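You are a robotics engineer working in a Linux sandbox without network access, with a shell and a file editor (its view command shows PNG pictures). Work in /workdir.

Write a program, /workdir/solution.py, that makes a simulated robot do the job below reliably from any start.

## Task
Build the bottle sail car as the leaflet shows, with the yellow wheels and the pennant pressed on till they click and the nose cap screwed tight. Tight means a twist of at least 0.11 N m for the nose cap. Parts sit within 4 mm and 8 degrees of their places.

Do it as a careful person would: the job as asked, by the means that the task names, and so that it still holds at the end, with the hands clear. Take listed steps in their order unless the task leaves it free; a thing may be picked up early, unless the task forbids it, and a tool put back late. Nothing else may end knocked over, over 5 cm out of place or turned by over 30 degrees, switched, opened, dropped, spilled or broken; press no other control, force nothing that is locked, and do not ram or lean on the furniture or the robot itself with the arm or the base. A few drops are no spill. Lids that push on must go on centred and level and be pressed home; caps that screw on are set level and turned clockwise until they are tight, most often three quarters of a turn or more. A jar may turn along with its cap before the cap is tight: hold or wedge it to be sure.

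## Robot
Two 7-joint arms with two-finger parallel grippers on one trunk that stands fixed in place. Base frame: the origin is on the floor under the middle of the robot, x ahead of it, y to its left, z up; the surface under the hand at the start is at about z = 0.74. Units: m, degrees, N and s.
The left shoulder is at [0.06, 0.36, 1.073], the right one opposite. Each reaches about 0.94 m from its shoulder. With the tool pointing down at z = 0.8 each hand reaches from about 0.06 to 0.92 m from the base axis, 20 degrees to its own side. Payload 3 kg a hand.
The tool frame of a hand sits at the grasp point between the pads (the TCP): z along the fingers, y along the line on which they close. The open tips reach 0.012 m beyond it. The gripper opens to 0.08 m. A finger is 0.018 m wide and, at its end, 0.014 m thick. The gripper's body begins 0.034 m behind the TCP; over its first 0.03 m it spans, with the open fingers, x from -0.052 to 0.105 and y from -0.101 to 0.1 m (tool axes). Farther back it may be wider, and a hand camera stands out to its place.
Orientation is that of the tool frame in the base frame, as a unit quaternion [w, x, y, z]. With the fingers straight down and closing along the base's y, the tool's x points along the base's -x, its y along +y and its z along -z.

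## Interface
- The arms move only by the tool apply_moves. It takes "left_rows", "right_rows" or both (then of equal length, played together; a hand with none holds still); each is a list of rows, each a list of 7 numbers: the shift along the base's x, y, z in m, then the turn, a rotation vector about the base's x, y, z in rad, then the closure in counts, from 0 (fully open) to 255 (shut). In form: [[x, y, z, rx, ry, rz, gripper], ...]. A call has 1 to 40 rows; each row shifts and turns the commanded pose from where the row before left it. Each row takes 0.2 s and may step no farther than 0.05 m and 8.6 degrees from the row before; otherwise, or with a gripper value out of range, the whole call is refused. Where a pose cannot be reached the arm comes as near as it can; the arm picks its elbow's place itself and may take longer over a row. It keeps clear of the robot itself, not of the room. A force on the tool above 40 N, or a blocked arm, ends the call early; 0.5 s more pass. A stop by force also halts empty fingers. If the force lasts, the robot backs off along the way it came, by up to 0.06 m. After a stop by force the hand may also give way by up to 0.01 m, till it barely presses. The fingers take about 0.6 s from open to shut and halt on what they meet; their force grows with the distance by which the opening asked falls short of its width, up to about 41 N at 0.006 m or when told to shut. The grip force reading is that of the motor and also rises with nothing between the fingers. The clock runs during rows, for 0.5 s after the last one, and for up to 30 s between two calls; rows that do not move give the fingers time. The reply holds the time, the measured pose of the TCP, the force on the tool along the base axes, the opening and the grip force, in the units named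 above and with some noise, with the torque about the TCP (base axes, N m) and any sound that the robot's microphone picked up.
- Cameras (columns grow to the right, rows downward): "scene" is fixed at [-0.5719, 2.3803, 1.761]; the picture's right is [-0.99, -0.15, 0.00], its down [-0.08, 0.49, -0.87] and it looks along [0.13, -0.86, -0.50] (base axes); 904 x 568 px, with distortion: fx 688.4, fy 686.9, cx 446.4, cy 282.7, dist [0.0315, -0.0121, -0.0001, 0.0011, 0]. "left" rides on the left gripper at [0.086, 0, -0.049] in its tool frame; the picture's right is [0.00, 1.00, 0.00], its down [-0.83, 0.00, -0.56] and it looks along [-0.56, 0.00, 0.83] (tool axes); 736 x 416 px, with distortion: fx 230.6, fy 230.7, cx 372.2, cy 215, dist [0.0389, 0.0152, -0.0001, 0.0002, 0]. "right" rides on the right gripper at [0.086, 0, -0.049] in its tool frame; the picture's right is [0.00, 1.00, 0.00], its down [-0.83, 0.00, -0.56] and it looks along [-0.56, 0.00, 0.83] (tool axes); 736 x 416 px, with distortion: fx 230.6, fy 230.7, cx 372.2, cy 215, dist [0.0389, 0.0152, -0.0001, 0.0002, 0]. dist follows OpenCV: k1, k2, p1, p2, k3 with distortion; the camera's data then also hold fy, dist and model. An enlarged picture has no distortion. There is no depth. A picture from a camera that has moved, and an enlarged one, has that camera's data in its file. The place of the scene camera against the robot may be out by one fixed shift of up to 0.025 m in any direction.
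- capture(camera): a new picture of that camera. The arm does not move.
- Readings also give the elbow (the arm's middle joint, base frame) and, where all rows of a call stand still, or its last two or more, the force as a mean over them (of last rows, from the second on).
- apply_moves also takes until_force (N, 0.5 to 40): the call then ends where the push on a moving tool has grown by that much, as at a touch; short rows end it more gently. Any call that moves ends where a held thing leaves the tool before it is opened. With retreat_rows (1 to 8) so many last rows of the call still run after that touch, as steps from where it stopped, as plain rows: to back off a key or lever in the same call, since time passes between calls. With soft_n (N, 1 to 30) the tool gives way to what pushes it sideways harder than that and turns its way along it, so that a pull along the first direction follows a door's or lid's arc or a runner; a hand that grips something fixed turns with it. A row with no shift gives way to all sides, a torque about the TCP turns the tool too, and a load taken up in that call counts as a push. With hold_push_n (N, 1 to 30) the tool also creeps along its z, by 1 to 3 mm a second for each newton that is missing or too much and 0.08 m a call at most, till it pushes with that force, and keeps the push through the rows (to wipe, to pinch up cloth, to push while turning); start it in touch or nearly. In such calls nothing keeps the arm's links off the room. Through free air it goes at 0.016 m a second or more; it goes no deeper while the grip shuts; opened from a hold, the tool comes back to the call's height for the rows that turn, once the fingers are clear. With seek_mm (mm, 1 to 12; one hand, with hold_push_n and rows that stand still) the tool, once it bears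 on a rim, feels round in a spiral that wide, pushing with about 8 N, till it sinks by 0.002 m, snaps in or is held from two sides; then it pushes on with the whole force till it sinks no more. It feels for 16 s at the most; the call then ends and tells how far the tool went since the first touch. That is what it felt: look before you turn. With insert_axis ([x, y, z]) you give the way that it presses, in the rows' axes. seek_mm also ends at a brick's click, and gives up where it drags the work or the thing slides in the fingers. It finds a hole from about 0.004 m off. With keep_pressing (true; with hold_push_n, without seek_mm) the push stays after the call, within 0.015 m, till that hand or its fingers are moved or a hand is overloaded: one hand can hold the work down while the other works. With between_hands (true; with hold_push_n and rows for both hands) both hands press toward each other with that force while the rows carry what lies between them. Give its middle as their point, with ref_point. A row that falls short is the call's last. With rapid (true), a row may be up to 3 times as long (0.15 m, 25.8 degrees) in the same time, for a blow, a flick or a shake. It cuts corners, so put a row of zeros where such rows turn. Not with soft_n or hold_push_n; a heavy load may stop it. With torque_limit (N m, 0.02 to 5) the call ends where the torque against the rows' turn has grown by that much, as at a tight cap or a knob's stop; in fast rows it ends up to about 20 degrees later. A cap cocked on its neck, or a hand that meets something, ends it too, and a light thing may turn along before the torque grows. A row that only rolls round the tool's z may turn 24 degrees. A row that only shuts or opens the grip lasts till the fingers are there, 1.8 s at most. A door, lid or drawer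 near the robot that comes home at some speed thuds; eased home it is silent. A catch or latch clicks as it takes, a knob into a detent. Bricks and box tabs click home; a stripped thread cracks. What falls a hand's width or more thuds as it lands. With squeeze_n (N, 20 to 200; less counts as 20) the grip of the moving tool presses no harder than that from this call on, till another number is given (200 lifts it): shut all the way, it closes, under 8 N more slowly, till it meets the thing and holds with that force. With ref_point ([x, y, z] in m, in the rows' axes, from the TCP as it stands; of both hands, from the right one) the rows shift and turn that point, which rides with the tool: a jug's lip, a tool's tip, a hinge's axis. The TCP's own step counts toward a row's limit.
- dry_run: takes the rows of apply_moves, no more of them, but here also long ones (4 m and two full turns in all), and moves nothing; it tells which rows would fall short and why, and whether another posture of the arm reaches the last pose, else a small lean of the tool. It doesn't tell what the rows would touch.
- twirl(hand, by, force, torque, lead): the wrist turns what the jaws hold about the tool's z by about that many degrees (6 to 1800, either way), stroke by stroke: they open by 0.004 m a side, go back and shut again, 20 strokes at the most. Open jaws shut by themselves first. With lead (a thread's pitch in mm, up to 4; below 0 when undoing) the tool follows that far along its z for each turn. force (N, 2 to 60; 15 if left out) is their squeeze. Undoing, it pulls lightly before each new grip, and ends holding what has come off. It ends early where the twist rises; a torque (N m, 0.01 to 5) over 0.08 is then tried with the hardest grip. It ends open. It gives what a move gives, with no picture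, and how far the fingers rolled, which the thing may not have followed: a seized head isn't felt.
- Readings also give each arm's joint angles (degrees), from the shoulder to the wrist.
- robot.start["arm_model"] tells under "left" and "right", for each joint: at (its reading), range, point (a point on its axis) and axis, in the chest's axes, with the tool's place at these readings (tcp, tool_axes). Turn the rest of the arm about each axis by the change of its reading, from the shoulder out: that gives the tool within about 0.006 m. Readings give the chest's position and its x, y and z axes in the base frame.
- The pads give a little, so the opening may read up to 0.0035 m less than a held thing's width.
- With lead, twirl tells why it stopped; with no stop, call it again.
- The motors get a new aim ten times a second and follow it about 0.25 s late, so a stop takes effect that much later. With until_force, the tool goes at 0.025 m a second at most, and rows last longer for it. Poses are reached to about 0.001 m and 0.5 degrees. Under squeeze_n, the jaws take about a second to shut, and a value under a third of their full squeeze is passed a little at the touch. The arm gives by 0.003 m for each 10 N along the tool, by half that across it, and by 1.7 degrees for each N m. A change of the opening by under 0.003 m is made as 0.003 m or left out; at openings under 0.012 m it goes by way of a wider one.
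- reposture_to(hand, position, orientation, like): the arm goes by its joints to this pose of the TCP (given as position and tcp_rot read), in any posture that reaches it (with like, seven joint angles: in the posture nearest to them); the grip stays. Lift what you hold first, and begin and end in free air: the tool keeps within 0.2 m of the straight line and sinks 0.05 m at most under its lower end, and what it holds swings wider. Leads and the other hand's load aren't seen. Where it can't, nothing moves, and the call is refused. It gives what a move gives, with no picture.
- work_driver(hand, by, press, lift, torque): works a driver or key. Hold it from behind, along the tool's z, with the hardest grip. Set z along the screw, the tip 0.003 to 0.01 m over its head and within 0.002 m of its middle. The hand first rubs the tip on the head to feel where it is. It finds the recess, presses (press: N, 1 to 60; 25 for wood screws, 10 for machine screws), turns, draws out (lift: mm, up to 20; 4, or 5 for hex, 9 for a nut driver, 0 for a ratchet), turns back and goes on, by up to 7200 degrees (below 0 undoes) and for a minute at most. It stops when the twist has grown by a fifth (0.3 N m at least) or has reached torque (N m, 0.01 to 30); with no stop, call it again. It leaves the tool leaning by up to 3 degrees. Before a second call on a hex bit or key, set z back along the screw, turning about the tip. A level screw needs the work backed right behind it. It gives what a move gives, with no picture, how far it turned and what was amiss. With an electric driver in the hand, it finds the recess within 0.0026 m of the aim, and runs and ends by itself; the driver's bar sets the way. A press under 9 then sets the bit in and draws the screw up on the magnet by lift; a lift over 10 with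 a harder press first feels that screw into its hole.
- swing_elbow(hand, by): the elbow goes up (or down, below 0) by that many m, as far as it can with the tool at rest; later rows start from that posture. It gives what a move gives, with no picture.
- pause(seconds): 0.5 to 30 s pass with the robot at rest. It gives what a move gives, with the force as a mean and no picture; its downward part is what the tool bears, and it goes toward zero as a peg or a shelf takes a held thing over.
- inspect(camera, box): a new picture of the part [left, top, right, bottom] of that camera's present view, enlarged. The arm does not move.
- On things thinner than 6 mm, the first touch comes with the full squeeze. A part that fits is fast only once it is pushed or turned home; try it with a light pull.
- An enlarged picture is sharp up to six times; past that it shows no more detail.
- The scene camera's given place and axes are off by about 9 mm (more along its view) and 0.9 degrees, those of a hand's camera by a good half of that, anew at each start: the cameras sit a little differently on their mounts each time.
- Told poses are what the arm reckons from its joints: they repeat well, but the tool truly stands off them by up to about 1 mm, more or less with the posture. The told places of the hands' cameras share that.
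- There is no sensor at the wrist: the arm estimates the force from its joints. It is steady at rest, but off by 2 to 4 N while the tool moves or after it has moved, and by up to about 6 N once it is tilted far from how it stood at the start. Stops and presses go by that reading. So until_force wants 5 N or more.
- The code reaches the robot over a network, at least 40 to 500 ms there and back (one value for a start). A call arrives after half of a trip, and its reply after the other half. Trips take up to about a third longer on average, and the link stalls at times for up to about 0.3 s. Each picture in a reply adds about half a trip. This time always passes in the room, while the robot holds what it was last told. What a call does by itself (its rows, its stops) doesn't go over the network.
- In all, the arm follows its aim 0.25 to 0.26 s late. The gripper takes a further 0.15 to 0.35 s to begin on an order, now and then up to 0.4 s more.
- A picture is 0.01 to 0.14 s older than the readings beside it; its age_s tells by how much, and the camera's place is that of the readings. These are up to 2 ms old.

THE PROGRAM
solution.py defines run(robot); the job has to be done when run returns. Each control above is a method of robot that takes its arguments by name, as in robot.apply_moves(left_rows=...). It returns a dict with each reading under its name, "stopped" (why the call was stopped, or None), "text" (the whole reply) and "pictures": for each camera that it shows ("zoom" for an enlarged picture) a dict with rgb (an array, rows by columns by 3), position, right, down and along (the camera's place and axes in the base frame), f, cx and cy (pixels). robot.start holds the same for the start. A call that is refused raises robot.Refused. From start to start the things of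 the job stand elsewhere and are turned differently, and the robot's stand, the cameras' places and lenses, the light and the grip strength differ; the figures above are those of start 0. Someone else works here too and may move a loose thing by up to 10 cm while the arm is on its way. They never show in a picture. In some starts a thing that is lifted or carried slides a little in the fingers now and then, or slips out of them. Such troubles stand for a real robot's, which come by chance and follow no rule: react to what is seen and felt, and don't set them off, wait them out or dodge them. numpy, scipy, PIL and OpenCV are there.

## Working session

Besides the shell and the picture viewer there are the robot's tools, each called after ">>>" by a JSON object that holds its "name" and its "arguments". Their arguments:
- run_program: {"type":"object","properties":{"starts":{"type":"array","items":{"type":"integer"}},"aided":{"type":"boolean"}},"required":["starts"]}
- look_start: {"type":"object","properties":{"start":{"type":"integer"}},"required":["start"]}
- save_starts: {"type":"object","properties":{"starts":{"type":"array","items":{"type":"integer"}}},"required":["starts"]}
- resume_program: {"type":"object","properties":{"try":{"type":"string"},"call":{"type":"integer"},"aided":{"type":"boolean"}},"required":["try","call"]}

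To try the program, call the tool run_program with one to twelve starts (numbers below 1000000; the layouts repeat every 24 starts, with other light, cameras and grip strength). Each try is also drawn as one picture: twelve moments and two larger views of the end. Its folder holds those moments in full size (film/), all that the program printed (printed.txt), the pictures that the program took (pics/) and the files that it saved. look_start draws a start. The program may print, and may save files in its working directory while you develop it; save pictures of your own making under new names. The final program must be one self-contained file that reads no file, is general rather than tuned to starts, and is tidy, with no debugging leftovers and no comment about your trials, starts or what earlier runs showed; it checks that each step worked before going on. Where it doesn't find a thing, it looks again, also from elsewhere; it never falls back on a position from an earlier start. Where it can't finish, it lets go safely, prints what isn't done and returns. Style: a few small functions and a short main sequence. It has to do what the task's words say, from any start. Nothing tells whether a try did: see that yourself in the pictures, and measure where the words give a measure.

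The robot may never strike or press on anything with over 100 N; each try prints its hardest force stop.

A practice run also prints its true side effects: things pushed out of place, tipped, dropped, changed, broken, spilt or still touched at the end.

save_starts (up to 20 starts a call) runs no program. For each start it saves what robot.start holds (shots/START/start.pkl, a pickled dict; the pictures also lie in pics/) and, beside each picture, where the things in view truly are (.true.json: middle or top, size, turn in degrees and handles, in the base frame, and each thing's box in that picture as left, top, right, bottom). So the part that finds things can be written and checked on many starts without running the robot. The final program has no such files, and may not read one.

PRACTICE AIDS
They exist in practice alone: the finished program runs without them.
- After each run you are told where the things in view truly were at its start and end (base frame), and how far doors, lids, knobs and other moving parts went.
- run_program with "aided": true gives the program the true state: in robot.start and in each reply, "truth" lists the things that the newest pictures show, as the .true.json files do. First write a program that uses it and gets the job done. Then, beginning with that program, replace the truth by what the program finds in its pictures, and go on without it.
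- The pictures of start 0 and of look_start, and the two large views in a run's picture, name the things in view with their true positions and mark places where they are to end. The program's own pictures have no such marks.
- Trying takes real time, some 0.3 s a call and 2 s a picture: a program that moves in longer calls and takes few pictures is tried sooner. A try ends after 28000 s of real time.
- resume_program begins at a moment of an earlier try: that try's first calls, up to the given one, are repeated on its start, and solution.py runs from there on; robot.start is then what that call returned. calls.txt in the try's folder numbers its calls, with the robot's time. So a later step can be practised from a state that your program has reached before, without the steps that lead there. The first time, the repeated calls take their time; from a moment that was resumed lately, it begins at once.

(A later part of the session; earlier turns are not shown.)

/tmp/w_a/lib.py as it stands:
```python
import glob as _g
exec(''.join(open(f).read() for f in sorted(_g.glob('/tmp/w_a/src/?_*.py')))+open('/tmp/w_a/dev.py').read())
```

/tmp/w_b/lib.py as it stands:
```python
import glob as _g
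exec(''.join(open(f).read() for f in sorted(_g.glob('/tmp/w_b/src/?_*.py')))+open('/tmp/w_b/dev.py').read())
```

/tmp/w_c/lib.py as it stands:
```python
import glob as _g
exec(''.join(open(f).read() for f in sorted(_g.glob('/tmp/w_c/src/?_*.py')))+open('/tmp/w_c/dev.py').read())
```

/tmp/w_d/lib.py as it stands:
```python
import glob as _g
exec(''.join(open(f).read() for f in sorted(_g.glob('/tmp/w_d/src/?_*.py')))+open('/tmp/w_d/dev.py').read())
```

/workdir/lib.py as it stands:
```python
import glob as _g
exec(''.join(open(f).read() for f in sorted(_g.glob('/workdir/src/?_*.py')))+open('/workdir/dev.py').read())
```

```bash
cd /workdir && cat lg.sh; grep -v "^ *[0-9.]* *\(  fit\|     [lr] \|SWING\|swing\|  ->\|   DRY\)" runs/034_start190/log.txt | cut -c1-210 | awk '$1>230' | head -150
```

```text
# lg.sh rundir t0 t1
awk -v t=$2 -v u=${3:-99999} '$1>t && $1<u' runs/$1/log.txt | grep -v -E "back_off|let_go|survey|make_room|station|plan_work|fetch|slide_in|until_force.: 8|squeeze_n| (grasp|line_up|hold|put) TROUBLE" | sed -E 's/plan\((left|right) c=[0-9.]+ w=([0-9.]+) at (\[[^]]*\]) (z\[[^]]*\]).*\) /plan(\1 w\2 \3 \4) /; s/ \([0-9.]+s\)//; s/ +/ /g; s/ M \[[^]]*\]//' | cut -c1-170
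 311.1 calibrate right [320 300 280 170 150] [30 45 65]
 354.4 SAVED front_axle t=354.40
 354.4 survey 
 354.4 make_room  [front axle rear axle rear wheel front wheel] 180
 354.4 plan_work_place  [   ] 180
 354.4 fetch  bottle 
 354.4 grasp plan(right c=0.16 w=26 at [570. -60. 862.] z[ 0. -0. -1.] x[ 0.9 -0.5  0. ] -> [ 560. -495.  864.] z[ 0.  0. -1.] x[-0. -1. -0.]) bottle
 379.6 put plan(right c=0.00 w=26 at [571. -62. 905.] z[ 0. -0. -1.] x[ 0.9 -0.5  0. ] -> [ 604. -556.  872.] z[-0.  0. -1.] x[-0.9  0.5  0. ]) bottle
 400.2 let_go right
 402.8 plan_regrip  chassis [ ] []
 402.8 grasp plan(right c=2.24 w=22 at [ 775. -145.  773.] z[-0.  0. -1.] x[-0.1 -1.  -0. ] -> [616. -45. 773.] z[-0.  0. -1.] x[-1.  0.  0.]) chassis
 423.5 put plan(right c=2.24 w=22 at [ 775. -145.  773.] z[-0.  0. -1.] x[-0.1 -1.  -0. ] -> [616. -45. 773.] z[-0.  0. -1.] x[-1.  0.  0.]) chassis
 432.0 let_go right
 434.7 fetch  chassis 
 434.7 grasp plan(right c=1.82 w=64 at [675. -76. 779.] z[ 0.   0.8 -0.6] x[0.  0.6 0.8] -> [670. -31. 809.] z[-0.   0.8 -0.6] x[-0.   0.6  0.8]) chassis
 455.6 fetch  axle 
 455.6 grasp plan(left c=1.28 w=42 at [601. 278. 770.] z[ 0.5  0.  -0.9] x[0.9 0.1 0.5] -> [726.  40. 776.] z[ 0.  -0.5 -0.9] x[ 0.  -0.9  0.5]) axle
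 471.0 line_up plan(left c=1.28 w=42 at [601. 278. 770.] z[ 0.5  0.  -0.9] x[0.9 0.1 0.5] -> [726.  40. 776.] z[ 0.  -0.5 -0.9] x[ 0.  -0.9  0.5]) axle 
 485.1 stands 86.76105974745579 13.851825578111477
 488.0 stands 76.55944014361862 0.49609687384191753
 488.0 slide_in plan(left c=1.28 w=42 at [601. 278. 770.] z[ 0.5  0.  -0.9] x[0.9 0.1 0.5] -> [726.  40. 776.] z[ 0.  -0.5 -0.9] x[ 0.  -0.9  0.5]) axle 
 491.6 stands 64.7904184665287 0.7488092930761074
 496.9 stands -0.12261431594900961 0.5417510475960168
 496.9 let_go left 10
 501.6 fetch  axle 
 501.6 grasp plan(left c=1.78 w=42 at [598. 353. 770.] z[ 0.5  0.  -0.9] x[0.9 0.1 0.5] -> [592.  37. 775.] z[ 0.  -0.5 -0.9] x[ 0.  -0.9  0.5]) axle
 522.4 line_up plan(left c=1.78 w=42 at [598. 353. 770.] z[ 0.5  0.  -0.9] x[0.9 0.1 0.5] -> [592.  37. 775.] z[ 0.  -0.5 -0.9] x[ 0.  -0.9  0.5]) axle 
 538.0 stands 87.7713734755571 13.711029125612146
 541.3 stands 76.43491687015191 0.3832522661845638
 541.3 slide_in plan(left c=1.78 w=42 at [598. 353. 770.] z[ 0.5  0.  -0.9] x[0.9 0.1 0.5] -> [592.  37. 775.] z[ 0.  -0.5 -0.9] x[ 0.  -0.9  0.5]) axle 
 545.2 stands 64.55943486595235 0.5488557925099565
 551.1 stands -0.16209022048641955 0.34914285975678244
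 551.1 let_go left 10
 562.0 put plan(right c=1.82 w=64 at [675. -76. 779.] z[ 0.   0.8 -0.6] x[0.  0.6 0.8] -> [670. -31. 809.] z[-0.   0.8 -0.6] x[-0.   0.6  0.8]) chassis
 569.5 let_go right
 572.1 SAVED rear_wheel t=572.10
 572.1 survey 
 579.6 station  [rear wheel front wheel] 180
 579.6 make_room  [rear wheel front wheel] 180
 579.6 plan_work_place  [ ] 180
 579.6 fetch  yellow wheel 
 579.6 plan_regrip  yellow wheel [ ] []
 579.6 grasp plan(left c=3.19 w=42 at [763. 292. 769.] z[ 0.  0. -1.] x[-1.  -0.1 -0. ] -> [ 650. -105.  761.] z[-0. -0. -1.] x[-0.5  0.9 -0. ]) yellow wheel
 612.7 put plan(left c=3.19 w=42 at [763. 292. 769.] z[ 0.  0. -1.] x[-1.  -0.1 -0. ] -> [ 650. -105.  761.] z[-0. -0. -1.] x[-0.5  0.9 -0. ]) yellow wheel
 627.4 let_go left
 630.4 grasp plan(right c=1.41 w=42 at [ 646. -110.  760.] z[-0.4  0.7 -0.7] x[-0.3  0.6  0.8] -> [594. -37. 763.] z[-0.   0.8 -0.6] x[-0.   0.6  0.8]) yellow wheel
 656.2 hold left axle pose[ 66. -44.   8.] h90 plan(right c=1.41 w=42 at [ 646. -110.  760.] z[-0.4  0.7 -0.7] x[-0.3  0.6  0.8] -> [594. -37. 763.] z[-0.   0.8 -0.6] x[-0.   0.6  0.8]) pose[   3. -166.   27.] 
 656.2 grasp plan(left c=1.62 w=42 at [594.  39. 761.] z[ 0.  -0.6 -0.8] x[ 0.  -0.8  0.6] -> [594.  39. 761.] z[ 0.  -0.6 -0.8] x[ 0.  -0.8  0.6]) axle
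 671.1 line_up plan(right c=1.41 w=42 at [ 646. -110.  760.] z[-0.4  0.7 -0.7] x[-0.3  0.6  0.8] -> [594. -37. 763.] z[-0.   0.8 -0.6] x[-0.   0.6  0.8]) yellow wheel 
 675.0 stands 25.264534557395613 11.207369446101746
 682.9 stands 13.604676199318735 0.249918235473455
 687.2 press_on plan(right c=1.41 w=42 at [ 646. -110.  760.] z[-0.4  0.7 -0.7] x[-0.3  0.6  0.8] -> [594. -37. 763.] z[-0.   0.8 -0.6] x[-0.   0.6  0.8]) yellow wheel rear wheel
 715.0 SLIP/REFUSED .0002, 1.0728] | chest axes: [[1.0, 0.0, 0.0], [0.0, 1.0, -0.0001], [0.0, 0.0001, 1.0]] | heard: snap | stopped in row 3 (left hand): the held thing left the tool; the commanded pose is now 
 715.0 press_on TROUBLE something slipped out of the left hand
 715.0 TROUBLE something slipped out of the left hand
 715.0 recover 
 719.4 let_go left
 722.1 set_aside right
 722.1 plan_rest  yellow wheel [] 
 722.1 put plan(right c=0.16 w=42 at [596. -63. 762.] z[-0.   0.8 -0.6] x[-0.   0.6  0.8] -> [593. -60. 760.] z[-0.5 -0.  -0.8] x[-0.8 -0.   0.5]) yellow wheel
 732.5 let_go right
 735.2 SAVED rear_wheel t=735.20
 735.2 survey 
 747.5   recognise#94 teal [626. 117. 780.] -> ('chassis', [651.0, 96.0, 767.0], [-0.11, -0.01, 0.99], -176, 'vague') 6.8s
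 747.5 station  [rear wheel front wheel] 180
 747.5 make_room  [rear wheel front wheel] 180
 747.5 plan_work_place  [ ] 180
 747.5 fetch  yellow wheel 
 747.5 grasp plan(right c=0.00 w=42 at [591. -60. 762.] z[ 0. -0. -1.] x[ 1. -0.  0.] -> [ 665. -315.  770.] z[-0.  0. -1.] x[-1.  0.  0.]) yellow wheel
 776.9 put plan(right c=0.00 w=42 at [591. -60. 762.] z[ 0. -0. -1.] x[ 1. -0.  0.] -> [ 665. -315.  770.] z[-0.  0. -1.] x[-1.  0.  0.]) yellow wheel
 791.9 let_go right
 794.4 fetch  chassis 
 794.4 study  chassis
 806.9   recognise#99 teal [680.  98. 763.] -> ('chassis', [653.0, 95.0, 768.0], [-0.11, -0.0, 0.99], -176, 'vague') 6.1s
 806.9 grasp plan(left c=0.76 w=56 at [638.  94. 778.] z[-0.1 -0.  -1. ] x[-1.  -0.1  0.1] -> [646.  -7. 780.] z[-0.2  0.2 -1. ] x[-1.  -0.   0.2]) chassis
 833.5 put plan(left c=0.76 w=56 at [638.  94. 778.] z[-0.1 -0.  -1. ] x[-1.  -0.1  0.1] -> [646.  -7. 780.] z[-0.2  0.2 -1. ] x[-1.  -0.   0.2]) chassis
 840.8 let_go left
 843.6 fetch  yellow wheel 
 843.6 plan_regrip  yellow wheel [ ] []
 843.6 grasp plan(right c=5.56 w=42 at [ 666. -317.  769.] z[-0. -0. -1.] x[-1. -0.  0.] -> [ 650. -105.  761.] z[-0. -0. -1.] x[ 0.5 -0.9  0. ]) yellow wheel
 880.9 put plan(right c=5.56 w=42 at [ 666. -317.  769.] z[-0. -0. -1.] x[-1. -0.  0.] -> [ 650. -105.  761.] z[-0. -0. -1.] x[ 0.5 -0.9  0. ]) yellow wheel
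 892.6 let_go right
 895.4 grasp plan(right c=4.65 w=42 at [ 655. -106.  759.] z[-0.4  0.7 -0.6] x[-0.3  0.6  0.8] -> [594. -38. 762.] z[ 0.   0.8 -0.6] x[0.  0.6 0.8]) yellow wheel
 918.0 hold left axle pose[ 66. -44.   8.] h90 plan(right c=4.65 w=42 at [ 655. -106.  759.] z[-0.4  0.7 -0.6] x[-0.3  0.6  0.8] -> [594. -38. 762.] z[ 0.   0.8 -0.6] x[0.  0.6 0.8]) pose[   3. -163.   27.] h0
 918.0 grasp plan(left c=1.62 w=42 at [594.  39. 761.] z[-0.  -0.6 -0.8] x[-0.  -0.8  0.6] -> [594.  39. 761.] z[-0.  -0.6 -0.8] x[-0.  -0.8  0.6]) axle
 925.2 grasp TROUBLE the axle is not where it was
 925.2 hold TROUBLE the axle is not where it was
 925.2 TROUBLE the axle is not where it was
 925.2 recover 
 925.2 set_aside right
 925.2 plan_rest  yellow wheel [] 
 925.2 put plan(right c=4.32 w=42 at [594. -67. 782.] z[-0.   0.8 -0.6] x[-0.   0.6  0.8] -> [ 693. -122.  759.] z[ 0.4  0.6 -0.7] x[0.3 0.6 0.7]) yellow wheel
 939.3 let_go right
 941.9 SAVED rear_wheel t=941.90
 941.9 survey 
 955.7 station  [rear wheel front wheel] 180
 955.7 make_room  [rear wheel front wheel] 180
 955.7 plan_work_place  [ ] 180
 955.7 fetch  yellow wheel 
 955.7 grasp plan(right c=0.00 w=42 at [ 689. -116.  761.] z[ 0.  0. -1.] x[-0.5 -0.9 -0. ] -> [ 665. -315.  770.] z[-0.  0. -1.] x[-1.  0.  0.]) yellow wheel
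 977.5 put plan(right c=0.00 w=42 at [ 689. -116.  761.] z[ 0.  0. -1.] x[-0.5 -0.9 -0. ] -> [ 665. -315.  770.] z[-0.  0. -1.] x[-1.  0.  0.]) yellow wheel
 989.2 let_go right
 992.3 fetch  yellow wheel 
 992.3 plan_regrip  yellow wheel [ ] []
 992.3 grasp plan(right c=8.63 w=42 at [ 666. -315.  769.] z[-0.  0. -1.] x[-1.  0.  0.] -> [ 650. -105.  761.] z[-0. -0. -1.] x[ 0.5 -0.9  0. ]) yellow wheel
1020.8 put plan(right c=8.63 w=42 at [ 666. -315.  769.] z[-0.  0. -1.] x[-1.  0.  0.] -> [ 650. -105.  761.] z[-0. -0. -1.] x[ 0.5 -0.9  0. ]) yellow wheel
1032.1 let_go right
1034.9 grasp plan(right c=7.81 w=42 at [ 652. -108.  759.] z[-0.4  0.7 -0.6] x[-0.3  0.6  0.8] -> [594. -38. 762.] z[ 0.   0.8 -0.6] x[0.  0.6 0.8]) yellow wheel
1056.5 hold left axle pose[ 66. -44.   8.] h90 plan(right c=7.81 w=42 at [ 652. -108.  759.] z[-0.4  0.7 -0.6] x[-0.3  0.6  0.8] -> [594. -38. 762.] z[ 0.   0.8 -0.6] x[0.  0.6 0.8]) pose[  -1. -164.   30.] h-0
1056.5 grasp plan(left c=1.62 w=42 at [594.  39. 761.] z[-0.  -0.6 -0.8] x[-0.  -0.8  0.6] -> [594.  39. 761.] z[-0.  -0.6 -0.8] x[-0.  -0.8  0.6]) axle
1063.5 grasp TROUBLE the axle is not where it was
1063.5 hold TROUBLE the axle is not where it was
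1063.5 TROUBLE the axle is not where it was
1063.5 recover 
1063.5 set_aside right
1063.5 plan_rest  yellow wheel [] 
1063.5 put plan(right c=6.42 w=42 at [594. -68. 783.] z[-0.   0.8 -0.6] x[0.  0.6 0.8] -> [ 588. -109.  759.] z[ 0.4  0.7 -0.6] x[0.3 0.6 0.8]) yellow wheel
1076.4 let_go right
1079.2 SAVED rear_wheel t=1079.20
1079.2 survey 
1093.4 station  [rear wheel front wheel] 180
1093.4 make_room  [rear wheel front wheel] 180
1093.4 plan_work_place  [ ] 180
1093.4 fetch  yellow wheel 
1093.4 grasp plan(right c=0.00 w=42 at [ 591. -105.  762.] z[-0. -0. -1.] x[-0.5 -0.9  0. ] -> [ 665. -315.  770.] z[-0.  0. -1.] x[-1.  0.  0.]) yellow wheel
1116.4 put plan(right c=0.00 w=42 at [ 591. -105.  762.] z[-0. -0. -1.] x[-0.5 -0.9  0. ] -> [ 665. -315.  770.] z[-0.  0. -1.] x[-1.  0.  0.]) yellow wheel
1128.8 let_go right
1131.6 fetch  yellow wheel 
1131.6 plan_regrip  yellow wheel [ ] []
1131.6 grasp plan(right c=11.60 w=42 at [ 666. -315.  769.] z[-0. -0. -1.] x[-1. -0.  0.] -> [ 650. -105.  761.] z[-0. -0. -1.] x[ 0.5 -0.9  0. ]) yellow wheel
1164.1 put plan(right c=11.60 w=42 at [ 666. -315.  769.] z[-0. -0. -1.] x[-1. -0.  0.] -> [ 650. -105.  761.] z[-0. -0. -1.] x[ 0.5 -0.9  0. ]) yellow wheel
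1176.7 let_go right
1179.4 grasp plan(right c=10.80 w=42 at [ 650. -109.  759.] z[-0.4  0.7 -0.6] x[-0.3  0.6  0.8] -> [594. -38. 762.] z[ 0.   0.8 -0.6] x[0.  0.6 0.8]) yellow wheel
1201.8 hold left axle pose[ 66. -44.   8.] h90 plan(right c=10.80 w=42 at [ 650. -109.  759.] z[-0.4  0.7 -0.6] x[-0.3  0.6  0.8] -> [594. -38. 762.] z[ 0.   0.8 -0.6] x[0.  0.6 0.8]) pose[  -1. -164.   30.] h-
1201.8 grasp plan(left c=1.63 w=42 at [594.  38. 761.] z[-0.  -0.6 -0.8] x[-0.  -0.8  0.6] -> [594.  38. 761.] z[-0.  -0.6 -0.8] x[-0.  -0.8  0.6]) axle
1208.7 grasp TROUBLE the axle is not where it was
1208.7 hold TROUBLE the axle is not where it was
1208.7 TROUBLE the axle is not where it was
1208.7 recover 
1208.7 set_aside right
1208.7 plan_rest  yellow wheel [] 
1208.7 SAVED rear_wheel t=1208.70
1208.7 survey 
1230.0 station  [rear wheel front wheel] 180
1230.0 make_room  [rear wheel front wheel] 180
1230.0 plan_work_place  [ ] 180
1230.0 fetch  chassis 
1230.0 grasp plan(left c=0.64 w=64 at [670. -35. 777.] z[ 0.  -0.1 -1. ] x[-0.   1.  -0.1] -> [658. -10. 777.] z[ 0.  -0.1 -1. ] x[-0.3  1.  -0.1]) chassis
1250.0 put plan(left c=0.64 w=64 at [670. -35. 777.] z[ 0.  -0.1 -1. ] x[-0.   1.  -0.1] -> [658. -10. 777.] z[ 0.  -0.1 -1. ] x[-0.3  1.  -0.1]) chassis
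1256.9 let_go left
```

View /workdir/runs/034_start190/film.png

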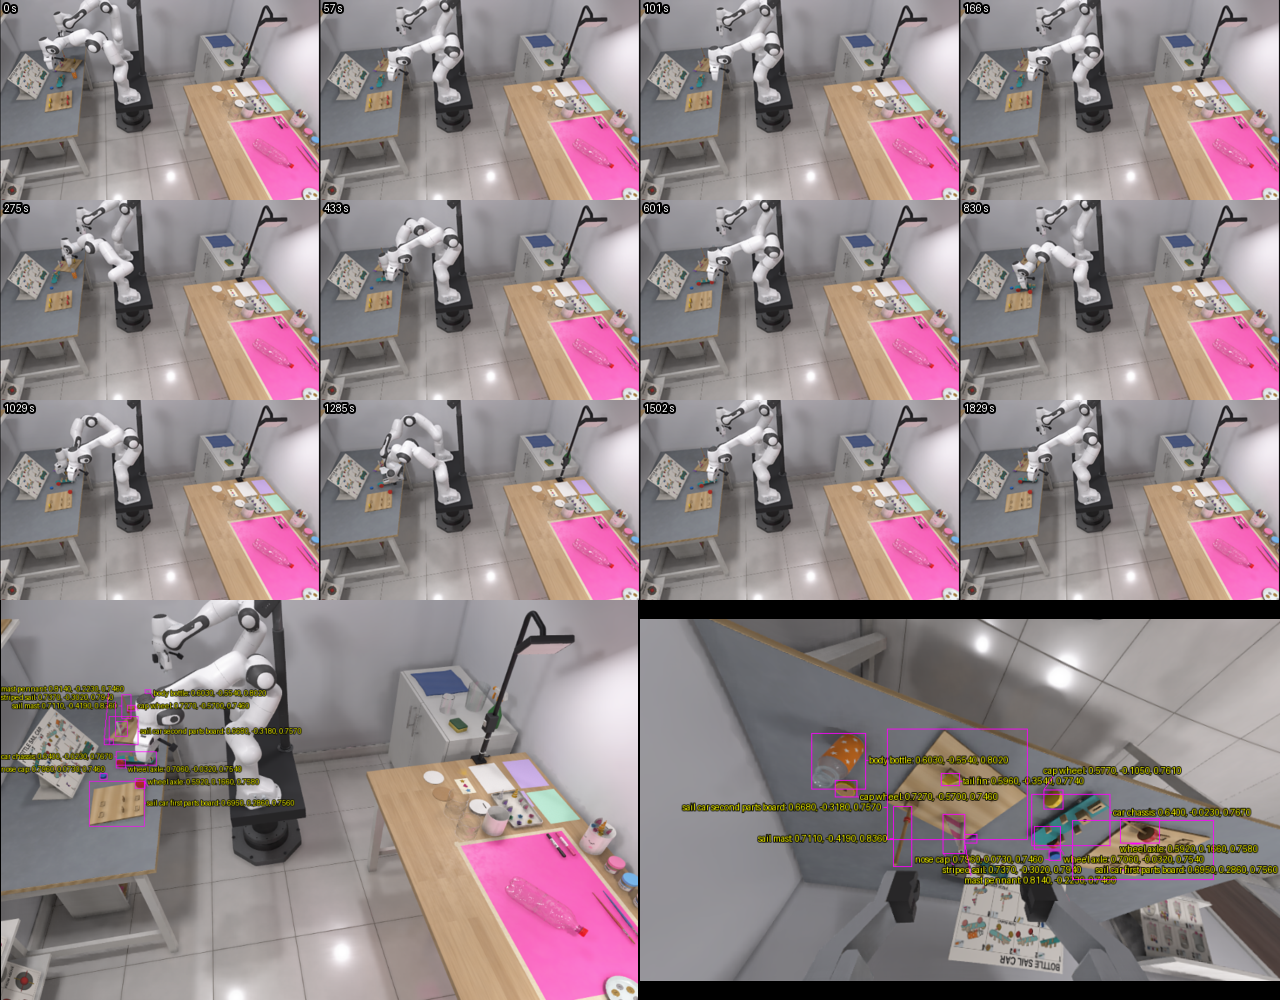

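```bash
cd /workdir && R=runs/034_start190; awk '$2>660 && $2<723 {printf "%s t=%s p=%.1f %.1f %.1f F=%s %s %s M=%s %s %s oF=%s %s %s oM=%s %s %s\n",$1,$2,$13,$17,$21,$22,$23,$24,$25,$26,$27,$28,$29,$30,$31,$32,$33}' $R/postures.txt; awk '$1>655 && $1<748' $R/log.txt | grep "fit#\|     [lr] \|TEXT" | cut -c1-260; ls $R | head -20; cat $R/printed.txt
```

```text
left t=663.6 p=593.8 65.6 797.3 F=-1.3 0.7 1.0 M=0.18 -0.14 0.05 oF=0.5 1.8 -0.9 oM=-0.25 0.21 0.22
left t=666.0 p=592.1 50.3 777.1 F=-1.1 2.2 2.1 M=-0.04 -0.15 0.13 oF=0.6 1.8 -0.7 oM=-0.26 0.21 0.19
left t=667.6 p=593.0 39.3 762.0 F=-0.4 2.4 0.8 M=-0.12 0.03 -0.01 oF=0.6 1.8 -0.6 oM=-0.26 0.22 0.19
left t=669.1 p=593.0 39.4 761.9 F=-0.4 2.3 0.7 M=-0.11 0.01 -0.03 oF=0.6 1.7 -0.7 oM=-0.26 0.21 0.19
left t=671.1 p=592.6 43.6 763.3 F=-0.7 2.4 1.1 M=-0.14 -0.05 0.03 oF=1.0 1.5 -0.6 oM=-0.26 0.25 0.21
right t=675.0 p=592.1 -63.9 772.8 F=1.5 1.7 -0.4 M=-0.43 0.16 0.31 oF=-1.2 2.4 1.6 oM=-0.08 -0.07 0.05
right t=682.9 p=593.5 -52.0 761.9 F=0.0 2.2 -1.0 M=-0.32 0.07 0.13 oF=-1.2 2.3 1.7 oM=-0.07 -0.08 0.06
right t=687.2 p=593.5 -50.5 761.6 F=-1.0 1.5 -0.8 M=-0.38 0.07 0.04 oF=-1.1 2.3 1.7 oM=-0.09 -0.08 0.05
right t=688.4 p=593.0 -47.9 761.7 F=-1.0 0.9 -0.3 M=-0.39 -0.01 0.05 oF=-1.1 2.4 1.8 oM=-0.06 -0.07 0.04
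right t=689.6 p=593.6 -44.7 761.9 F=0.0 1.9 -0.7 M=-0.46 0.08 0.13 oF=-1.2 2.4 1.7 oM=-0.05 -0.07 0.03
right t=690.8 p=593.6 -41.6 762.0 F=0.9 1.0 0.0 M=-0.43 0.18 0.2 oF=-1.3 3.7 2.2 oM=-0.12 -0.07 0.01
right t=692.0 p=594.0 -40.3 762.2 F=0.3 -1.3 -0.8 M=-0.32 0.12 0.12 oF=-2.2 3.1 2.5 oM=0.08 -0.16 0.09
right t=693.1 p=594.6 -38.8 762.0 F=0.0 -3.3 -1.5 M=-0.22 0.13 0.1 oF=-1.7 4.9 2.1 oM=0.1 -0.14 0.1
right t=694.3 p=594.9 -37.1 761.8 F=-0.3 -5.5 -1.8 M=-0.32 0.04 0.09 oF=-1.5 7.9 2.0 oM=0.16 -0.1 0.14
right t=695.5 p=595.3 -35.9 762.1 F=0.4 -7.9 -2.6 M=-0.33 0.0 0.11 oF=-1.1 10.4 2.7 oM=0.11 -0.07 0.04
right t=696.7 p=596.0 -34.2 761.7 F=0.3 -10.6 -1.8 M=-0.37 -0.01 0.2 oF=-2.1 12.5 2.3 oM=0.22 -0.17 0.09
right t=697.9 p=596.0 -33.7 762.0 F=0.5 -11.5 -2.2 M=-0.39 -0.01 0.2 oF=-2.3 13.4 2.8 oM=0.2 -0.18 0.1
right t=699.0 p=596.4 -32.9 762.0 F=0.0 -12.5 -2.4 M=-0.42 0.01 0.19 oF=-1.3 14.7 3.2 oM=0.19 -0.14 0.08
right t=700.2 p=596.3 -32.0 761.9 F=0.9 -13.9 -2.5 M=-0.46 0.02 0.22 oF=-3.0 16.3 3.4 oM=0.15 -0.21 0.13
right t=701.4 p=596.6 -31.3 761.9 F=1.3 -15.2 -2.3 M=-0.44 0.1 0.25 oF=-2.7 17.5 3.3 oM=0.12 -0.18 0.13
right t=702.6 p=596.9 -30.4 761.7 F=0.7 -17.0 -1.8 M=-0.43 0.08 0.21 oF=-2.3 18.8 2.1 oM=0.04 -0.18 0.12
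right t=703.8 p=596.8 -29.7 761.9 F=1.0 -18.1 -1.6 M=-0.47 0.03 0.17 oF=-2.6 20.7 2.9 oM=0.03 -0.16 0.06
right t=704.9 p=597.2 -29.0 761.7 F=0.9 -19.4 -1.6 M=-0.43 0.05 0.2 oF=-2.6 21.7 3.8 oM=0.1 -0.16 0.03
right t=706.1 p=597.4 -28.3 761.7 F=0.3 -20.5 -1.4 M=-0.45 0.05 0.21 oF=-2.2 22.4 3.9 oM=0.08 -0.18 0.06
right t=707.3 p=597.7 -27.6 761.6 F=0.9 -21.8 -1.9 M=-0.43 0.04 0.17 oF=-1.8 24.0 4.9 oM=0.1 -0.14 0.04
right t=708.5 p=597.8 -26.7 761.8 F=0.3 -23.3 -1.5 M=-0.43 0.03 0.17 oF=-1.8 24.5 4.3 oM=0.05 -0.16 0.07
right t=709.6 p=598.2 -25.6 761.5 F=-0.1 -24.6 -0.9 M=-0.4 0.0 0.19 oF=-1.8 25.1 5.0 oM=0.09 -0.18 0.12
right t=710.8 p=597.9 -24.5 761.9 F=0.6 -25.3 -0.9 M=-0.44 -0.01 0.19 oF=-1.9 25.9 5.0 oM=0.09 -0.17 0.12
right t=712.0 p=598.3 -24.1 761.7 F=0.1 -26.5 -0.9 M=-0.4 0.01 0.17 oF=-1.1 26.2 5.6 oM=0.14 -0.13 0.11
right t=713.2 p=598.5 -23.2 761.7 F=-0.3 -27.4 -0.8 M=-0.4 0.02 0.15 oF=-1.1 27.1 5.6 oM=0.15 -0.13 0.1
right t=719.4 p=596.0 -62.8 762.1 F=0.4 2.2 -0.1 M=-0.29 0.12 0.25 oF=0.3 1.2 2.2 oM=0.13 0.01 -0.08
left t=720.6 p=592.9 47.1 764.6 F=0.2 1.1 1.9 M=0.16 0.0 -0.08 oF=0.4 2.3 -0.1 oM=-0.3 0.12 0.25
left t=722.1 p=592.0 81.5 793.6 F=-1.5 0.8 1.5 M=0.09 -0.19 0.07 oF=0.5 2.2 -0.1 oM=-0.29 0.12 0.25
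 663.6   fit#87 (1.2s) axle 0.99/96 d=[-2.  -0.  -0.1  1.2 -0.3 -0.2] chassis 0.98/485 d=[-2.2  0.2  0.   0.7 -0.2 -0.2]
 667.6      l 5 {'until_force': 8} [593.   39.3 762. ] w60.2 F [-0.4  2.4  0.8] M [-0.12, 0.03, -0.01]  
 669.1      l 1 {'squeeze_n': 200} [593.   39.4 761.9] w41.0 F [-0.4  2.3  0.7] M [-0.11, 0.01, -0.03]  
 671.1   fit#88 (1.3s) axle 0.82/169 d=[-0.6 -0.1 -0.1  0.5  1.4  0.3] chassis 0.99/89 d=[-0.5 -0.4 -2.2  0.7  1.4  0.4]
 675.0   fit#89 (6.1s) yellow wheel 0.83/220 d=[ 0.  -0.3 -0.7  0.1 -0.2 -0. ] axle 1.00/38 d=[ 2.2  0.   0.2 -0.1  0.1 -0.2] chassis 0.97/97 d=[ 2.2  0.2 -0.   0.1  0.1 -0.1]
 682.9   fit#90 (2.8s) yellow wheel 0.86/421 d=[-0.6  0.3 -0.3 -0.5  0.1 -0.2] axle 0.60/42 d=[-0.5  0.3 -0.   0.  -0.2 -0.1] chassis 0.95/93 d=[-0.5  0.5  0.2  0.1 -0.2 -0.1]
 719.4      r 19 {} [596.  -62.8 762.1] w40.8 F [ 0.4  2.2 -0.1] M [-0.29, 0.12, 0.25]  {'heard': 'pop'}
 722.1   fit#91 (0.6s) yellow wheel 0.96/193 d=[ 0.5 -1.8  3.  18.2  0.1  0.3]
 729.2   fit#92 (0.6s) yellow wheel 0.96/158 d=[-0.  -0.2 -0.7  0.1 -0.4  0.2]
 732.5      r 8 {'until_force': 7} [594.  -61.  761.5] w40.8 F [ 0.6 -0.4 -0.2] M [-0.32, 0.36, -0.01] stopped in row 8 (right hand): the force on the tool changed by as much as was asked; the commanded pose now lies on the row's line, as far along as the tool
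 735.2   fit#93 (0.6s) yellow wheel 0.89/463 d=[-0.1  0.8  0.1 -0.   0.2  0.4]
calls.txt
film
film.png
fit001.jpg
fit004.jpg
fit004.pkl
fit005.jpg
fit005.pkl
fit006.jpg
fit006.pkl
fit007.jpg
fit007.pkl
fit008.jpg
fit008.pkl
fit009.jpg
fit009.pkl
fit010.jpg
fit010.pkl
fit011.jpg
fit011.pkl
the chassis is not where it was; backing off
something slipped out of the left hand; backing off
the axle is not where it was; backing off
the axle is not where it was; backing off
the axle is not where it was; backing off
the axle is not where it was; backing off
the axle is not where it was; backing off
something slipped out of the right hand; backing off
the axle is not where it was; backing off
the axle is not where it was; backing off
Not done: rear wheel, front wheel, bottle, cap, fin, mast, sail, pennant, the last check
```

```bash
cd /workdir && for s in 188 189 191; do echo == $s; grep "pushed: give\|TROUBLE\|SLIP" runs/034_start$s/log.txt | grep -v " \(grasp\|hold\|put\|line_up\|fetch\) TROUBLE" | cut -c1-200; done
```

```text
== 188
 640.0 pushed: give 17.796342067619612 F [  0.9 -15.6  -0.9] [-1.2 17.  -1. ] (np.float64(0.2419082039926711), np.float64(0.39181711365968697))
 788.8 pushed: give 20.891534434455124 F [ -0.9 -16.6   2.4] [-0.2 17.6 -2.1] (np.float64(0.3650033259187486), np.float64(0.8793874119732362))
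 983.4 pushed: give 3.759248204944053 F [ 2.8  5.  -0.8] [-3.4 -7.5  2.8] (np.float64(2.310871376306028), np.float64(0.9231518031360476))
1222.5 slide_in TROUBLE the fin does not go in
1222.5 TROUBLE the fin does not go in
2028.9 TROUBLE the pennant is not where it was
2189.0 pushed: give 6.035233215090947 F [-0.5  0.8 10.9] [-0.8 -0.2  0.9] (np.float64(0.3482449887112269), np.float64(1.479942079013043))
== 189
 479.1 SLIP/REFUSED 0, 0.0001, 1.0728] | chest axes: [[1.0, -0.0002, 0.0], [0.0002, 1.0, -0.0001], [0.0, 0.0001, 1.0]] | stopped in row 8 (right hand): the held thing left the tool; the commanded pose
 479.1 TROUBLE something slipped out of the right hand
 830.4 pushed: give 19.012387437652293 F [ -2.7 -19.1   2.8] [ 4.  18.6 -0.8] (np.float64(0.11641928194983085), np.float64(0.809304384032961))
1005.6 pushed: give 19.200977486573876 F [ -1.8 -17.4  -0.9] [ 2.7 17.1  0.5] (np.float64(-0.334766772830981), np.float64(0.1684720167104817))
1275.9 pushed: give 3.6451784845730453 F [2.5 5.3 0.3] [-3.  -7.4  1.1] (np.float64(2.0741144910017146), np.float64(0.3177962524726003))
1765.4 pushed: give 10.411876583567995 F [-0.5  0.6 18. ] [1.5 0.4 0.4] (np.float64(-0.5109577790810453), np.float64(2.316525611410561))
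== 191
 364.6 make_room TROUBLE no grip on the pennant serves
 364.6 TROUBLE no grip on the pennant serves
 481.7 SLIP/REFUSED tion: [0.0002, 0.0, 1.073] | chest axes: [[1.0, 0.0, -0.0001], [0.0, 1.0, 0.0], [0.0001, 0.0, 1.0]] | stopped in row 5 (left hand): the held thing left the tool; the commanded pose
 481.7 TROUBLE something slipped out of the left hand
 560.6 slide_in TROUBLE the axle is not where it was
 560.6 TROUBLE the axle is not where it was
 950.8 pushed: give 17.207274520053144 F [  0.9 -16.5   0.3] [-1.2 16.3 -3. ] (np.float64(-0.21986658617925897), np.float64(0.26438686325031835))
1084.3 pushed: give 21.117585571878536 F [ -0.1 -18.4  -1. ] [-1.5 17.3 -1.2] (np.float64(0.3104381819969114), np.float64(0.07210101406713966))
1275.9 pushed: give 2.734195083145018 F [ 3.   3.9 -0.2] [-4.7 -6.3  2.7] (np.float64(2.640619763698545), np.float64(0.7623255942102143))
1705.3 pushed: give 10.80181667803294 F [ 0.  -0.9 17.1] [-1.1  0.1  1.1] (np.float64(-0.1578775157036872), np.float64(1.8503703642630551))
```

```bash
cd /workdir && R=runs/034_start189; ls $R/pics | grep -c png; ls $R/pics | grep -c jpg; ls $R/pics | sed 's/.*_//' | sort | uniq -c; cut -d' ' -f2-3 $R/calls.txt | head -3; awk '{print $2}' $R/calls.txt | sort | uniq -c; for s in 188 189 190 191; do stat -c '%y' runs/034_start$s/film.png; done; grep -n "71[0-9]\.\|72[0-3]\." runs/034_start190/calls.txt | head; sed -n 1,30p replay.py | cut -c1-160
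```

```text
286
0
      1 left.json
      1 left.png
      1 right.json
      1 right.png
      1 scene.json
      1 scene.png
    283 zoom.json
    283 zoom.png
0.3 s
3.9 s
4.2 s
      1 0.3
      1 10.0
      1 1000.0
      1 1001.4
      1 1002.8
      1 1004.2
      1 1005.6
      1 1007.0
      1 1008.4
      1 1010.2
      1 1010.8
      1 1017.2
      1 1018.2
      1 1019.4
      1 1021.2
      1 1021.7
      1 1027.7
      1 1028.0
      1 1028.8
      1 1029.4
      1 103.1
      1 103.4
      1 1030.1
      1 1030.7
      1 1031.4
      1 1032.1
      1 1035.8
      1 1036.4
      1 104.0
      1 1042.7
      1 1043.0
      1 1045.2
      1 1046.9
      1 1048.8
      1 1050.8
      1 1051.1
      1 1052.1
      1 1056.9
      1 1057.2
      1 1060.5
      1 1061.9
      1 1063.7
      1 1064.0
      1 1067.0
      1 1067.7
      1 107.2
      1 107.4
      1 107.9
      1 1072.5
      1 1073.9
      1 1076.0
      1 1076.3
      1 1078.5
      1 108.4
      1 1080.6
      1 1082.6
      1 1084.6
      1 1084.9
      1 1086.0
      1 1086.7
      1 1095.5
      1 1097.9
      1 1098.6
      1 1104.0
      1 1104.3
      1 1104.7
      1 111.9
      1 1110.0
      1 1110.3
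      1 1110.7
      1 1118.2
      1 1118.5
      1 1119.0
      1 1125.0
      1 1125.3
      1 1125.8
      1 1131.1
      1 1132.9
      1 1133.5
      1 1138.7
      1 1139.3
      1 1144.5
      1 1144.8
      1 1145.6
      1 1146.4
      1 1146.9
      1 1147.7
      1 1148.4
      1 115.1
      1 115.5
      1 1160.7
      1 1161.2
      1 1167.7
      1 1168.0
      1 1169.9
      1 1171.9
      1 1173.8
      1 1175.8
      1 1176.1
      1 1178.9
      1 118.7
      1 118.9
      1 1180.7
      1 1189.7
      1 119.4
      1 119.9
      1 1193.3
      1 1193.6
      1 1196.7
      1 1198.2
      1 120.6
      1 1200.0
      1 1200.3
      1 1202.9
      1 1208.9
      1 1209.9
      1 121.6
      1 1210.6
      1 1217.0
      1 1217.2
      1 1219.4
      1 122.2
      1 1221.2
      1 1223.1
      1 1225.1
      1 1225.4
      1 1227.2
      1 123.4
      1 1236.1
      1 1237.1
      1 1238.6
      1 1239.2
      1 1245.2
      1 1245.5
      1 1247.7
      1 1249.7
      1 125.4
      1 1251.7
      1 1252.1
      1 1255.3
      1 1255.6
      1 1260.5
      1 1260.8
      1 1265.3
      1 1265.6
      1 1268.6
      1 1268.9
      1 1271.6
      1 1273.0
      1 1274.5
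      1 1275.9
      1 1276.1
      1 1280.5
      1 1282.2
      1 1284.2
      1 1285.8
      1 1288.4
      1 1289.8
      1 129.1
      1 129.9
      1 1291.8
      1 1293.2
      1 1295.9
      1 1297.5
      1 1299.5
      1 13.5
      1 1301.0
      1 1303.7
      1 1305.4
      1 1307.4
      1 1308.7
      1 1311.3
      1 1312.8
      1 1314.7
      1 1316.1
      1 1318.7
      1 132.3
      1 1320.5
      1 1322.5
      1 1323.8
      1 1326.4
      1 1327.8
      1 1329.8
      1 133.9
      1 1331.2
      1 1333.8
      1 1335.2
      1 1337.2
      1 1338.6
      1 1341.2
      1 1342.6
      1 1344.6
      1 1346.0
      1 1348.6
      1 1350.3
      1 1352.3
      1 1353.7
      1 1356.3
      1 1357.9
      1 1359.9
      1 136.8
      1 1361.3
      1 1363.9
      1 1365.3
      1 1367.3
      1 1368.7
      1 1371.3
      1 1373.0
      1 1375.0
      1 1376.4
      1 1379.0
      1 138.0
      1 1380.7
      1 1382.6
      1 1384.0
      1 1386.6
      1 1388.3
      1 1390.3
      1 1391.7
      1 1394.8
      1 1396.2
      1 1398.2
      1 1399.6
      1 1403.6
      1 1405.3
      1 1407.0
      1 1408.4
      1 1410.3
      1 1411.7
      1 1413.0
      1 1413.3
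      1 1417.1
      1 1418.9
      1 142.1
      1 1420.3
      1 1422.1
      1 1422.7
      1 1429.0
      1 1429.5
      1 143.6
      1 1435.5
      1 1435.9
      1 1436.7
      1 1437.4
      1 1438.2
      1 1438.9
      1 1442.0
      1 1442.5
      1 1447.3
      1 1447.6
      1 1449.8
      1 1451.6
      1 1453.1
      1 1455.0
      1 1455.3
      1 1456.5
      1 1463.8
      1 1464.9
      1 1469.3
      1 1469.6
      1 1470.1
      1 1473.8
      1 1474.0
      1 1474.5
      1 1479.7
      1 1479.9
      1 1480.4
      1 1486.2
      1 1486.6
      1 1487.0
      1 149.7
      1 1490.5
      1 1492.3
      1 1492.9
      1 1497.2
      1 1497.8
      1 150.6
      1 1503.2
      1 1503.6
      1 1504.2
      1 1505.0
      1 1505.6
      1 151.5
      1 1510.9
      1 1511.4
      1 1516.6
      1 1516.9
      1 1519.2
      1 152.5
      1 1521.0
      1 1522.6
      1 1524.6
      1 1524.9
      1 1526.5
      1 153.5
      1 1535.3
      1 1536.5
      1 1537.5
      1 1542.4
      1 1542.7
      1 1543.2
      1 1547.3
      1 1547.6
      1 1548.1
      1 1553.0
      1 1553.3
      1 1553.7
      1 1557.0
      1 1557.3
      1 1557.7
      1 156.0
      1 1561.2
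      1 1563.0
      1 1563.4
      1 1568.2
      1 1568.8
      1 157.5
      1 1574.2
      1 1574.5
      1 1575.1
      1 1575.9
      1 1579.0
      1 1579.5
      1 1585.1
      1 1585.4
      1 1587.6
      1 1589.5
      1 1590.8
      1 1592.8
      1 1593.1
      1 1595.0
      1 16.6
      1 1602.2
      1 1602.8
      1 1607.0
      1 1607.3
      1 1607.7
      1 1611.2
      1 1611.5
      1 1612.0
      1 1616.7
      1 1617.0
      1 1617.4
      1 162.5
      1 1626.5
      1 1626.8
      1 1627.2
      1 163.4
      1 1631.8
      1 1633.5
      1 1634.1
      1 1638.2
      1 1638.8
      1 1644.1
      1 1644.5
      1 1645.2
      1 1648.7
      1 1649.3
      1 165.3
      1 1654.9
      1 1655.2
      1 1657.0
      1 1659.0
      1 166.3
      1 1660.6
      1 1662.6
      1 1662.9
      1 1664.9
      1 1673.8
      1 1677.8
      1 1679.1
      1 168.2
      1 1683.2
      1 1683.5
      1 1684.0
      1 169.0
      1 1690.3
      1 1690.6
      1 1691.0
      1 1696.3
      1 1696.6
      1 1697.1
      1 17.1
      1 1701.0
      1 1701.2
      1 1701.7
      1 1705.2
      1 1707.0
      1 1708.2
      1 171.1
      1 1714.6
      1 1716.1
      1 1716.6
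      1 172.6
      1 1721.8
      1 1722.0
      1 1724.2
      1 1726.1
      1 1727.5
      1 1728.9
      1 1729.2
      1 1730.0
      1 1734.2
      1 1734.9
      1 1739.5
      1 1739.7
      1 1740.3
      1 1743.8
      1 1744.0
      1 1744.5
      1 1749.6
      1 1749.9
      1 175.5
      1 1750.3
      1 1754.2
      1 1754.5
      1 1754.9
      1 1758.3
      1 1759.7
      1 1761.2
      1 1762.6
      1 1764.0
      1 1765.4
      1 1766.8
      1 1768.0
      1 1769.8
      1 1770.2
      1 1775.2
      1 1775.6
      1 1780.2
      1 1780.5
      1 1781.5
      1 1785.5
      1 1786.0
      1 1790.6
      1 1790.9
      1 1791.4
      1 180.1
      1 180.3
      1 1804.3
      1 1808.3
      1 1808.9
      1 181.8
      1 1813.5
      1 188.2
      1 188.5
      1 190.4
      1 195.7
      1 195.9
      1 198.6
      1 20.3
      1 20.5
      1 205.0
      1 205.3
      1 207.9
      1 21.0
      1 21.5
      1 211.1
      1 211.4
      1 214.3
      1 22.1
      1 220.1
      1 221.2
      1 226.4
      1 226.7
      1 228.1
      1 23.1
      1 23.8
      1 232.5
      1 232.8
      1 234.4
      1 24.8
      1 240.0
      1 240.3
      1 242.4
      1 248.4
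      1 248.7
      1 25.4
      1 251.7
      1 257.5
      1 259.1
      1 26.3
      1 260.9
      1 261.2
      1 264.7
      1 27.9
      1 270.9
      1 271.5
      1 272.4
      1 273.2
      1 274.0
      1 274.7
      1 275.4
      1 276.0
      1 276.5
      1 277.1
      1 277.7
      1 278.3
      1 282.9
      1 283.4
      1 289.7
      1 290.0
      1 292.1
      1 293.9
      1 295.6
      1 297.6
      1 297.9
      1 299.2
      1 3.9
      1 308.1
      1 309.1
      1 309.4
      1 31.4
      1 312.5
      1 313.7
      1 315.5
      1 315.8
      1 321.3
      1 327.1
      1 328.9
      1 329.3
      1 335.4
      1 335.6
      1 337.2
      1 339.3
      1 340.9
      1 342.9
      1 343.2
      1 344.8
      1 345.7
      1 354.5
      1 356.6
      1 356.8
      1 36.1
      1 36.4
      1 360.1
      1 361.6
      1 363.3
      1 363.6
      1 368.8
      1 369.7
      1 37.5
      1 377.7
      1 378.0
      1 379.6
      1 381.4
      1 383.0
      1 385.0
      1 385.3
      1 387.0
      1 387.8
      1 396.6
      1 4.2
      1 4.9
      1 401.3
      1 401.6
      1 404.6
      1 406.0
      1 407.7
      1 408.0
      1 414.8
      1 420.4
      1 421.9
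      1 422.4
      1 428.4
      1 428.7
      1 430.6
      1 432.6
      1 434.4
      1 436.4
      1 436.7
      1 437.5
      1 44.0
      1 44.3
      1 442.8
      1 443.0
      1 445.9
      1 447.3
      1 449.1
      1 449.4
      1 45.8
      1 451.8
      1 459.0
      1 461.2
      1 461.6
      1 467.6
      1 468.0
      1 469.8
      1 471.6
      1 473.5
      1 475.5
      1 475.8
      1 476.8
      1 479.1
      1 480.9
      1 482.7
      1 483.1
      1 489.1
      1 489.4
      1 490.1
      1 490.8
      1 491.3
      1 492.0
      1 492.5
      1 493.1
      1 493.6
      1 494.2
      1 494.8
      1 495.3
      1 495.7
      1 496.2
      1 497.6
      1 50.6
      1 50.9
      1 503.5
      1 503.9
      1 509.9
      1 510.2
      1 512.2
      1 514.1
      1 516.0
      1 518.0
      1 518.3
      1 519.3
      1 52.7
      1 522.7
      1 524.6
      1 525.0
      1 532.4
      1 532.7
      1 534.4
      1 536.4
      1 538.3
      1 540.3
      1 540.6
      1 542.1
      1 542.9
      1 551.7
      1 555.6
      1 555.9
      1 556.3
      1 559.3
      1 559.6
      1 560.0
      1 564.0
      1 564.3
      1 564.7
      1 570.5
      1 570.8
      1 571.2
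      1 574.1
      1 575.9
      1 577.7
      1 578.7
      1 587.5
      1 59.1
      1 59.4
      1 590.3
      1 590.6
      1 592.7
      1 594.5
      1 596.4
      1 598.4
      1 598.6
      1 600.7
      1 609.5
      1 61.5
      1 613.3
      1 613.7
      1 614.1
      1 618.2
      1 618.5
      1 618.9
      1 623.0
      1 623.4
      1 623.8
      1 629.6
      1 629.9
      1 630.4
      1 634.1
      1 635.9
      1 636.4
      1 642.0
      1 642.5
      1 646.6
      1 646.9
      1 650.4
      1 651.6
      1 653.4
      1 653.6
      1 654.8
      1 661.2
      1 661.5
      1 662.4
      1 663.1
      1 663.8
      1 664.4
      1 665.2
      1 665.9
      1 666.6
      1 667.3
      1 67.0
      1 67.7
      1 686.3
      1 686.9
      1 694.3
      1 694.6
      1 711.0
      1 711.4
      1 714.1
      1 714.4
      1 716.2
      1 718.2
      1 720.1
      1 722.1
      1 722.4
      1 724.9
      1 73.0
      1 73.3
      1 733.7
      1 736.1
      1 737.5
      1 74.3
      1 740.2
      1 740.5
      1 744.4
      1 745.6
      1 747.4
      1 747.8
      1 749.7
      1 755.5
      1 756.9
      1 757.5
      1 763.5
      1 763.8
      1 766.3
      1 768.1
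      1 770.0
      1 772.0
      1 772.3
      1 773.6
      1 777.0
      1 778.6
      1 779.2
      1 78.7
      1 785.0
      1 785.2
      1 787.9
      1 789.7
      1 79.2
      1 791.7
      1 793.9
      1 794.2
      1 796.2
      1 798.8
      1 799.1
      1 799.6
      1 8.8
      1 804.9
      1 805.2
      1 805.6
      1 81.0
      1 810.8
      1 812.2
      1 813.6
      1 815.1
      1 816.5
      1 817.8
      1 819.2
      1 820.6
      1 822.0
      1 823.4
      1 824.8
      1 826.2
      1 827.6
      1 829.0
      1 830.4
      1 831.8
      1 833.2
      1 835.0
      1 835.5
      1 841.8
      1 842.7
      1 844.1
      1 845.9
      1 846.5
      1 852.5
      1 852.8
      1 853.6
      1 854.4
      1 855.1
      1 855.8
      1 856.5
      1 857.2
      1 857.9
      1 86.6
      1 86.9
      1 88.6
      1 880.7
      1 881.4
      1 889.0
      1 889.3
      1 891.2
      1 893.0
      1 894.9
      1 896.9
      1 897.2
      1 899.8
      1 9.1
      1 9.6
      1 908.6
      1 91.2
      1 91.5
      1 912.4
      1 912.7
      1 916.5
      1 917.7
      1 919.5
      1 919.8
      1 921.6
      1 927.0
      1 928.4
      1 93.9
      1 930.2
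      1 931.4
      1 932.0
      1 938.0
      1 938.3
      1 941.0
      1 943.0
      1 944.9
      1 946.9
      1 947.1
      1 948.4
      1 952.2
      1 953.6
      1 954.2
      1 960.2
      1 960.5
      1 963.5
      1 965.4
      1 967.2
      1 968.4
      1 968.7
      1 972.0
      1 974.5
      1 974.8
      1 975.4
      1 980.6
      1 980.9
      1 981.3
      1 986.1
      1 987.5
      1 988.9
      1 99.5
      1 99.9
      1 990.3
      1 991.7
      1 993.0
      1 994.4
      1 995.8
      1 997.2
      1 998.6
1970-01-01 00:00:00.000000000 +0000
1970-01-01 00:00:00.000000000 +0000
1970-01-01 00:00:00.000000000 +0000
1970-01-01 00:00:00.000000000 +0000
385:385 710.8 s apply_moves
386:386 712.0 s apply_moves
387:387 713.2 s apply_moves
388:388 715.0 s apply_moves
389:389 719.4 s apply_moves
390:390 720.6 s apply_moves
391:391 722.1 s apply_moves
392:392 722.3 s inspect
882:882 1710.3 s dry_run
883:883 1714.9 s apply_moves
# replay.py: from replay import *; things,doubts,views,args=load_fit(run,n)
exec(open('/workdir/lib.py').read()); exec(open('/workdir/tw.py').read())
import json,glob,meas
@functools.lru_cache(None)
def index(run): return [(f,json.load(open(f))) for f in sorted(glob.glob(f'/workdir/runs/{run}/pics/*zoom.json'))]
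def picture(run,v):
    c=[f for f,d in index(run) if abs(d['f']-v['f'])<.2 and abs(d['cx']-v['centre'][0])<.2 and np.abs(1000*np.array(d['position'])-place_of(v['told'])).max()<.1
    return meas.load(c[-1].replace('.json','.png'))
def kind_of(n): return KINDS[n] if n in KINDS else holder_kind(KINDS[n.replace(' holder','')])
def load_fit(run,n):
    d=pickle.load(open(f'/workdir/runs/{run}/fit{n:03d}.pkl','rb'))
    T=[Thing(kind_of(k),p) for k,p,c in d['things']]
    for t,(k,p,c) in zip(T,d['things']):
        if c is not None: t.ride(T[c])
    V=[]
    for v in d['views']:
        w=View(picture(run,v),inv(v['told'])@v['camera'],v['gains'],[(Solid(c),p) for c,p in v['blockers']]); V.append(w)
    loose=[w for w,v in zip(V,d['views']) if v['loose']]
    return T,{T[i]:x for i,x in d['doubts']},V,(d['reach'] if np.ndim(d['reach']) else (2,5,12),loose,np.array(d['play']) if d['play'] is not None and len(d['pl
def out(ims,cols=2,f='/tmp/m.png'):
    ims=list(ims)+[ims[0]*0]*(-len(ims)%cols)
    cv2.imwrite(f,np.vstack([np.hstack(ims[i:i+cols]) for i in range(0,len(ims),cols)])[...,::-1])
```

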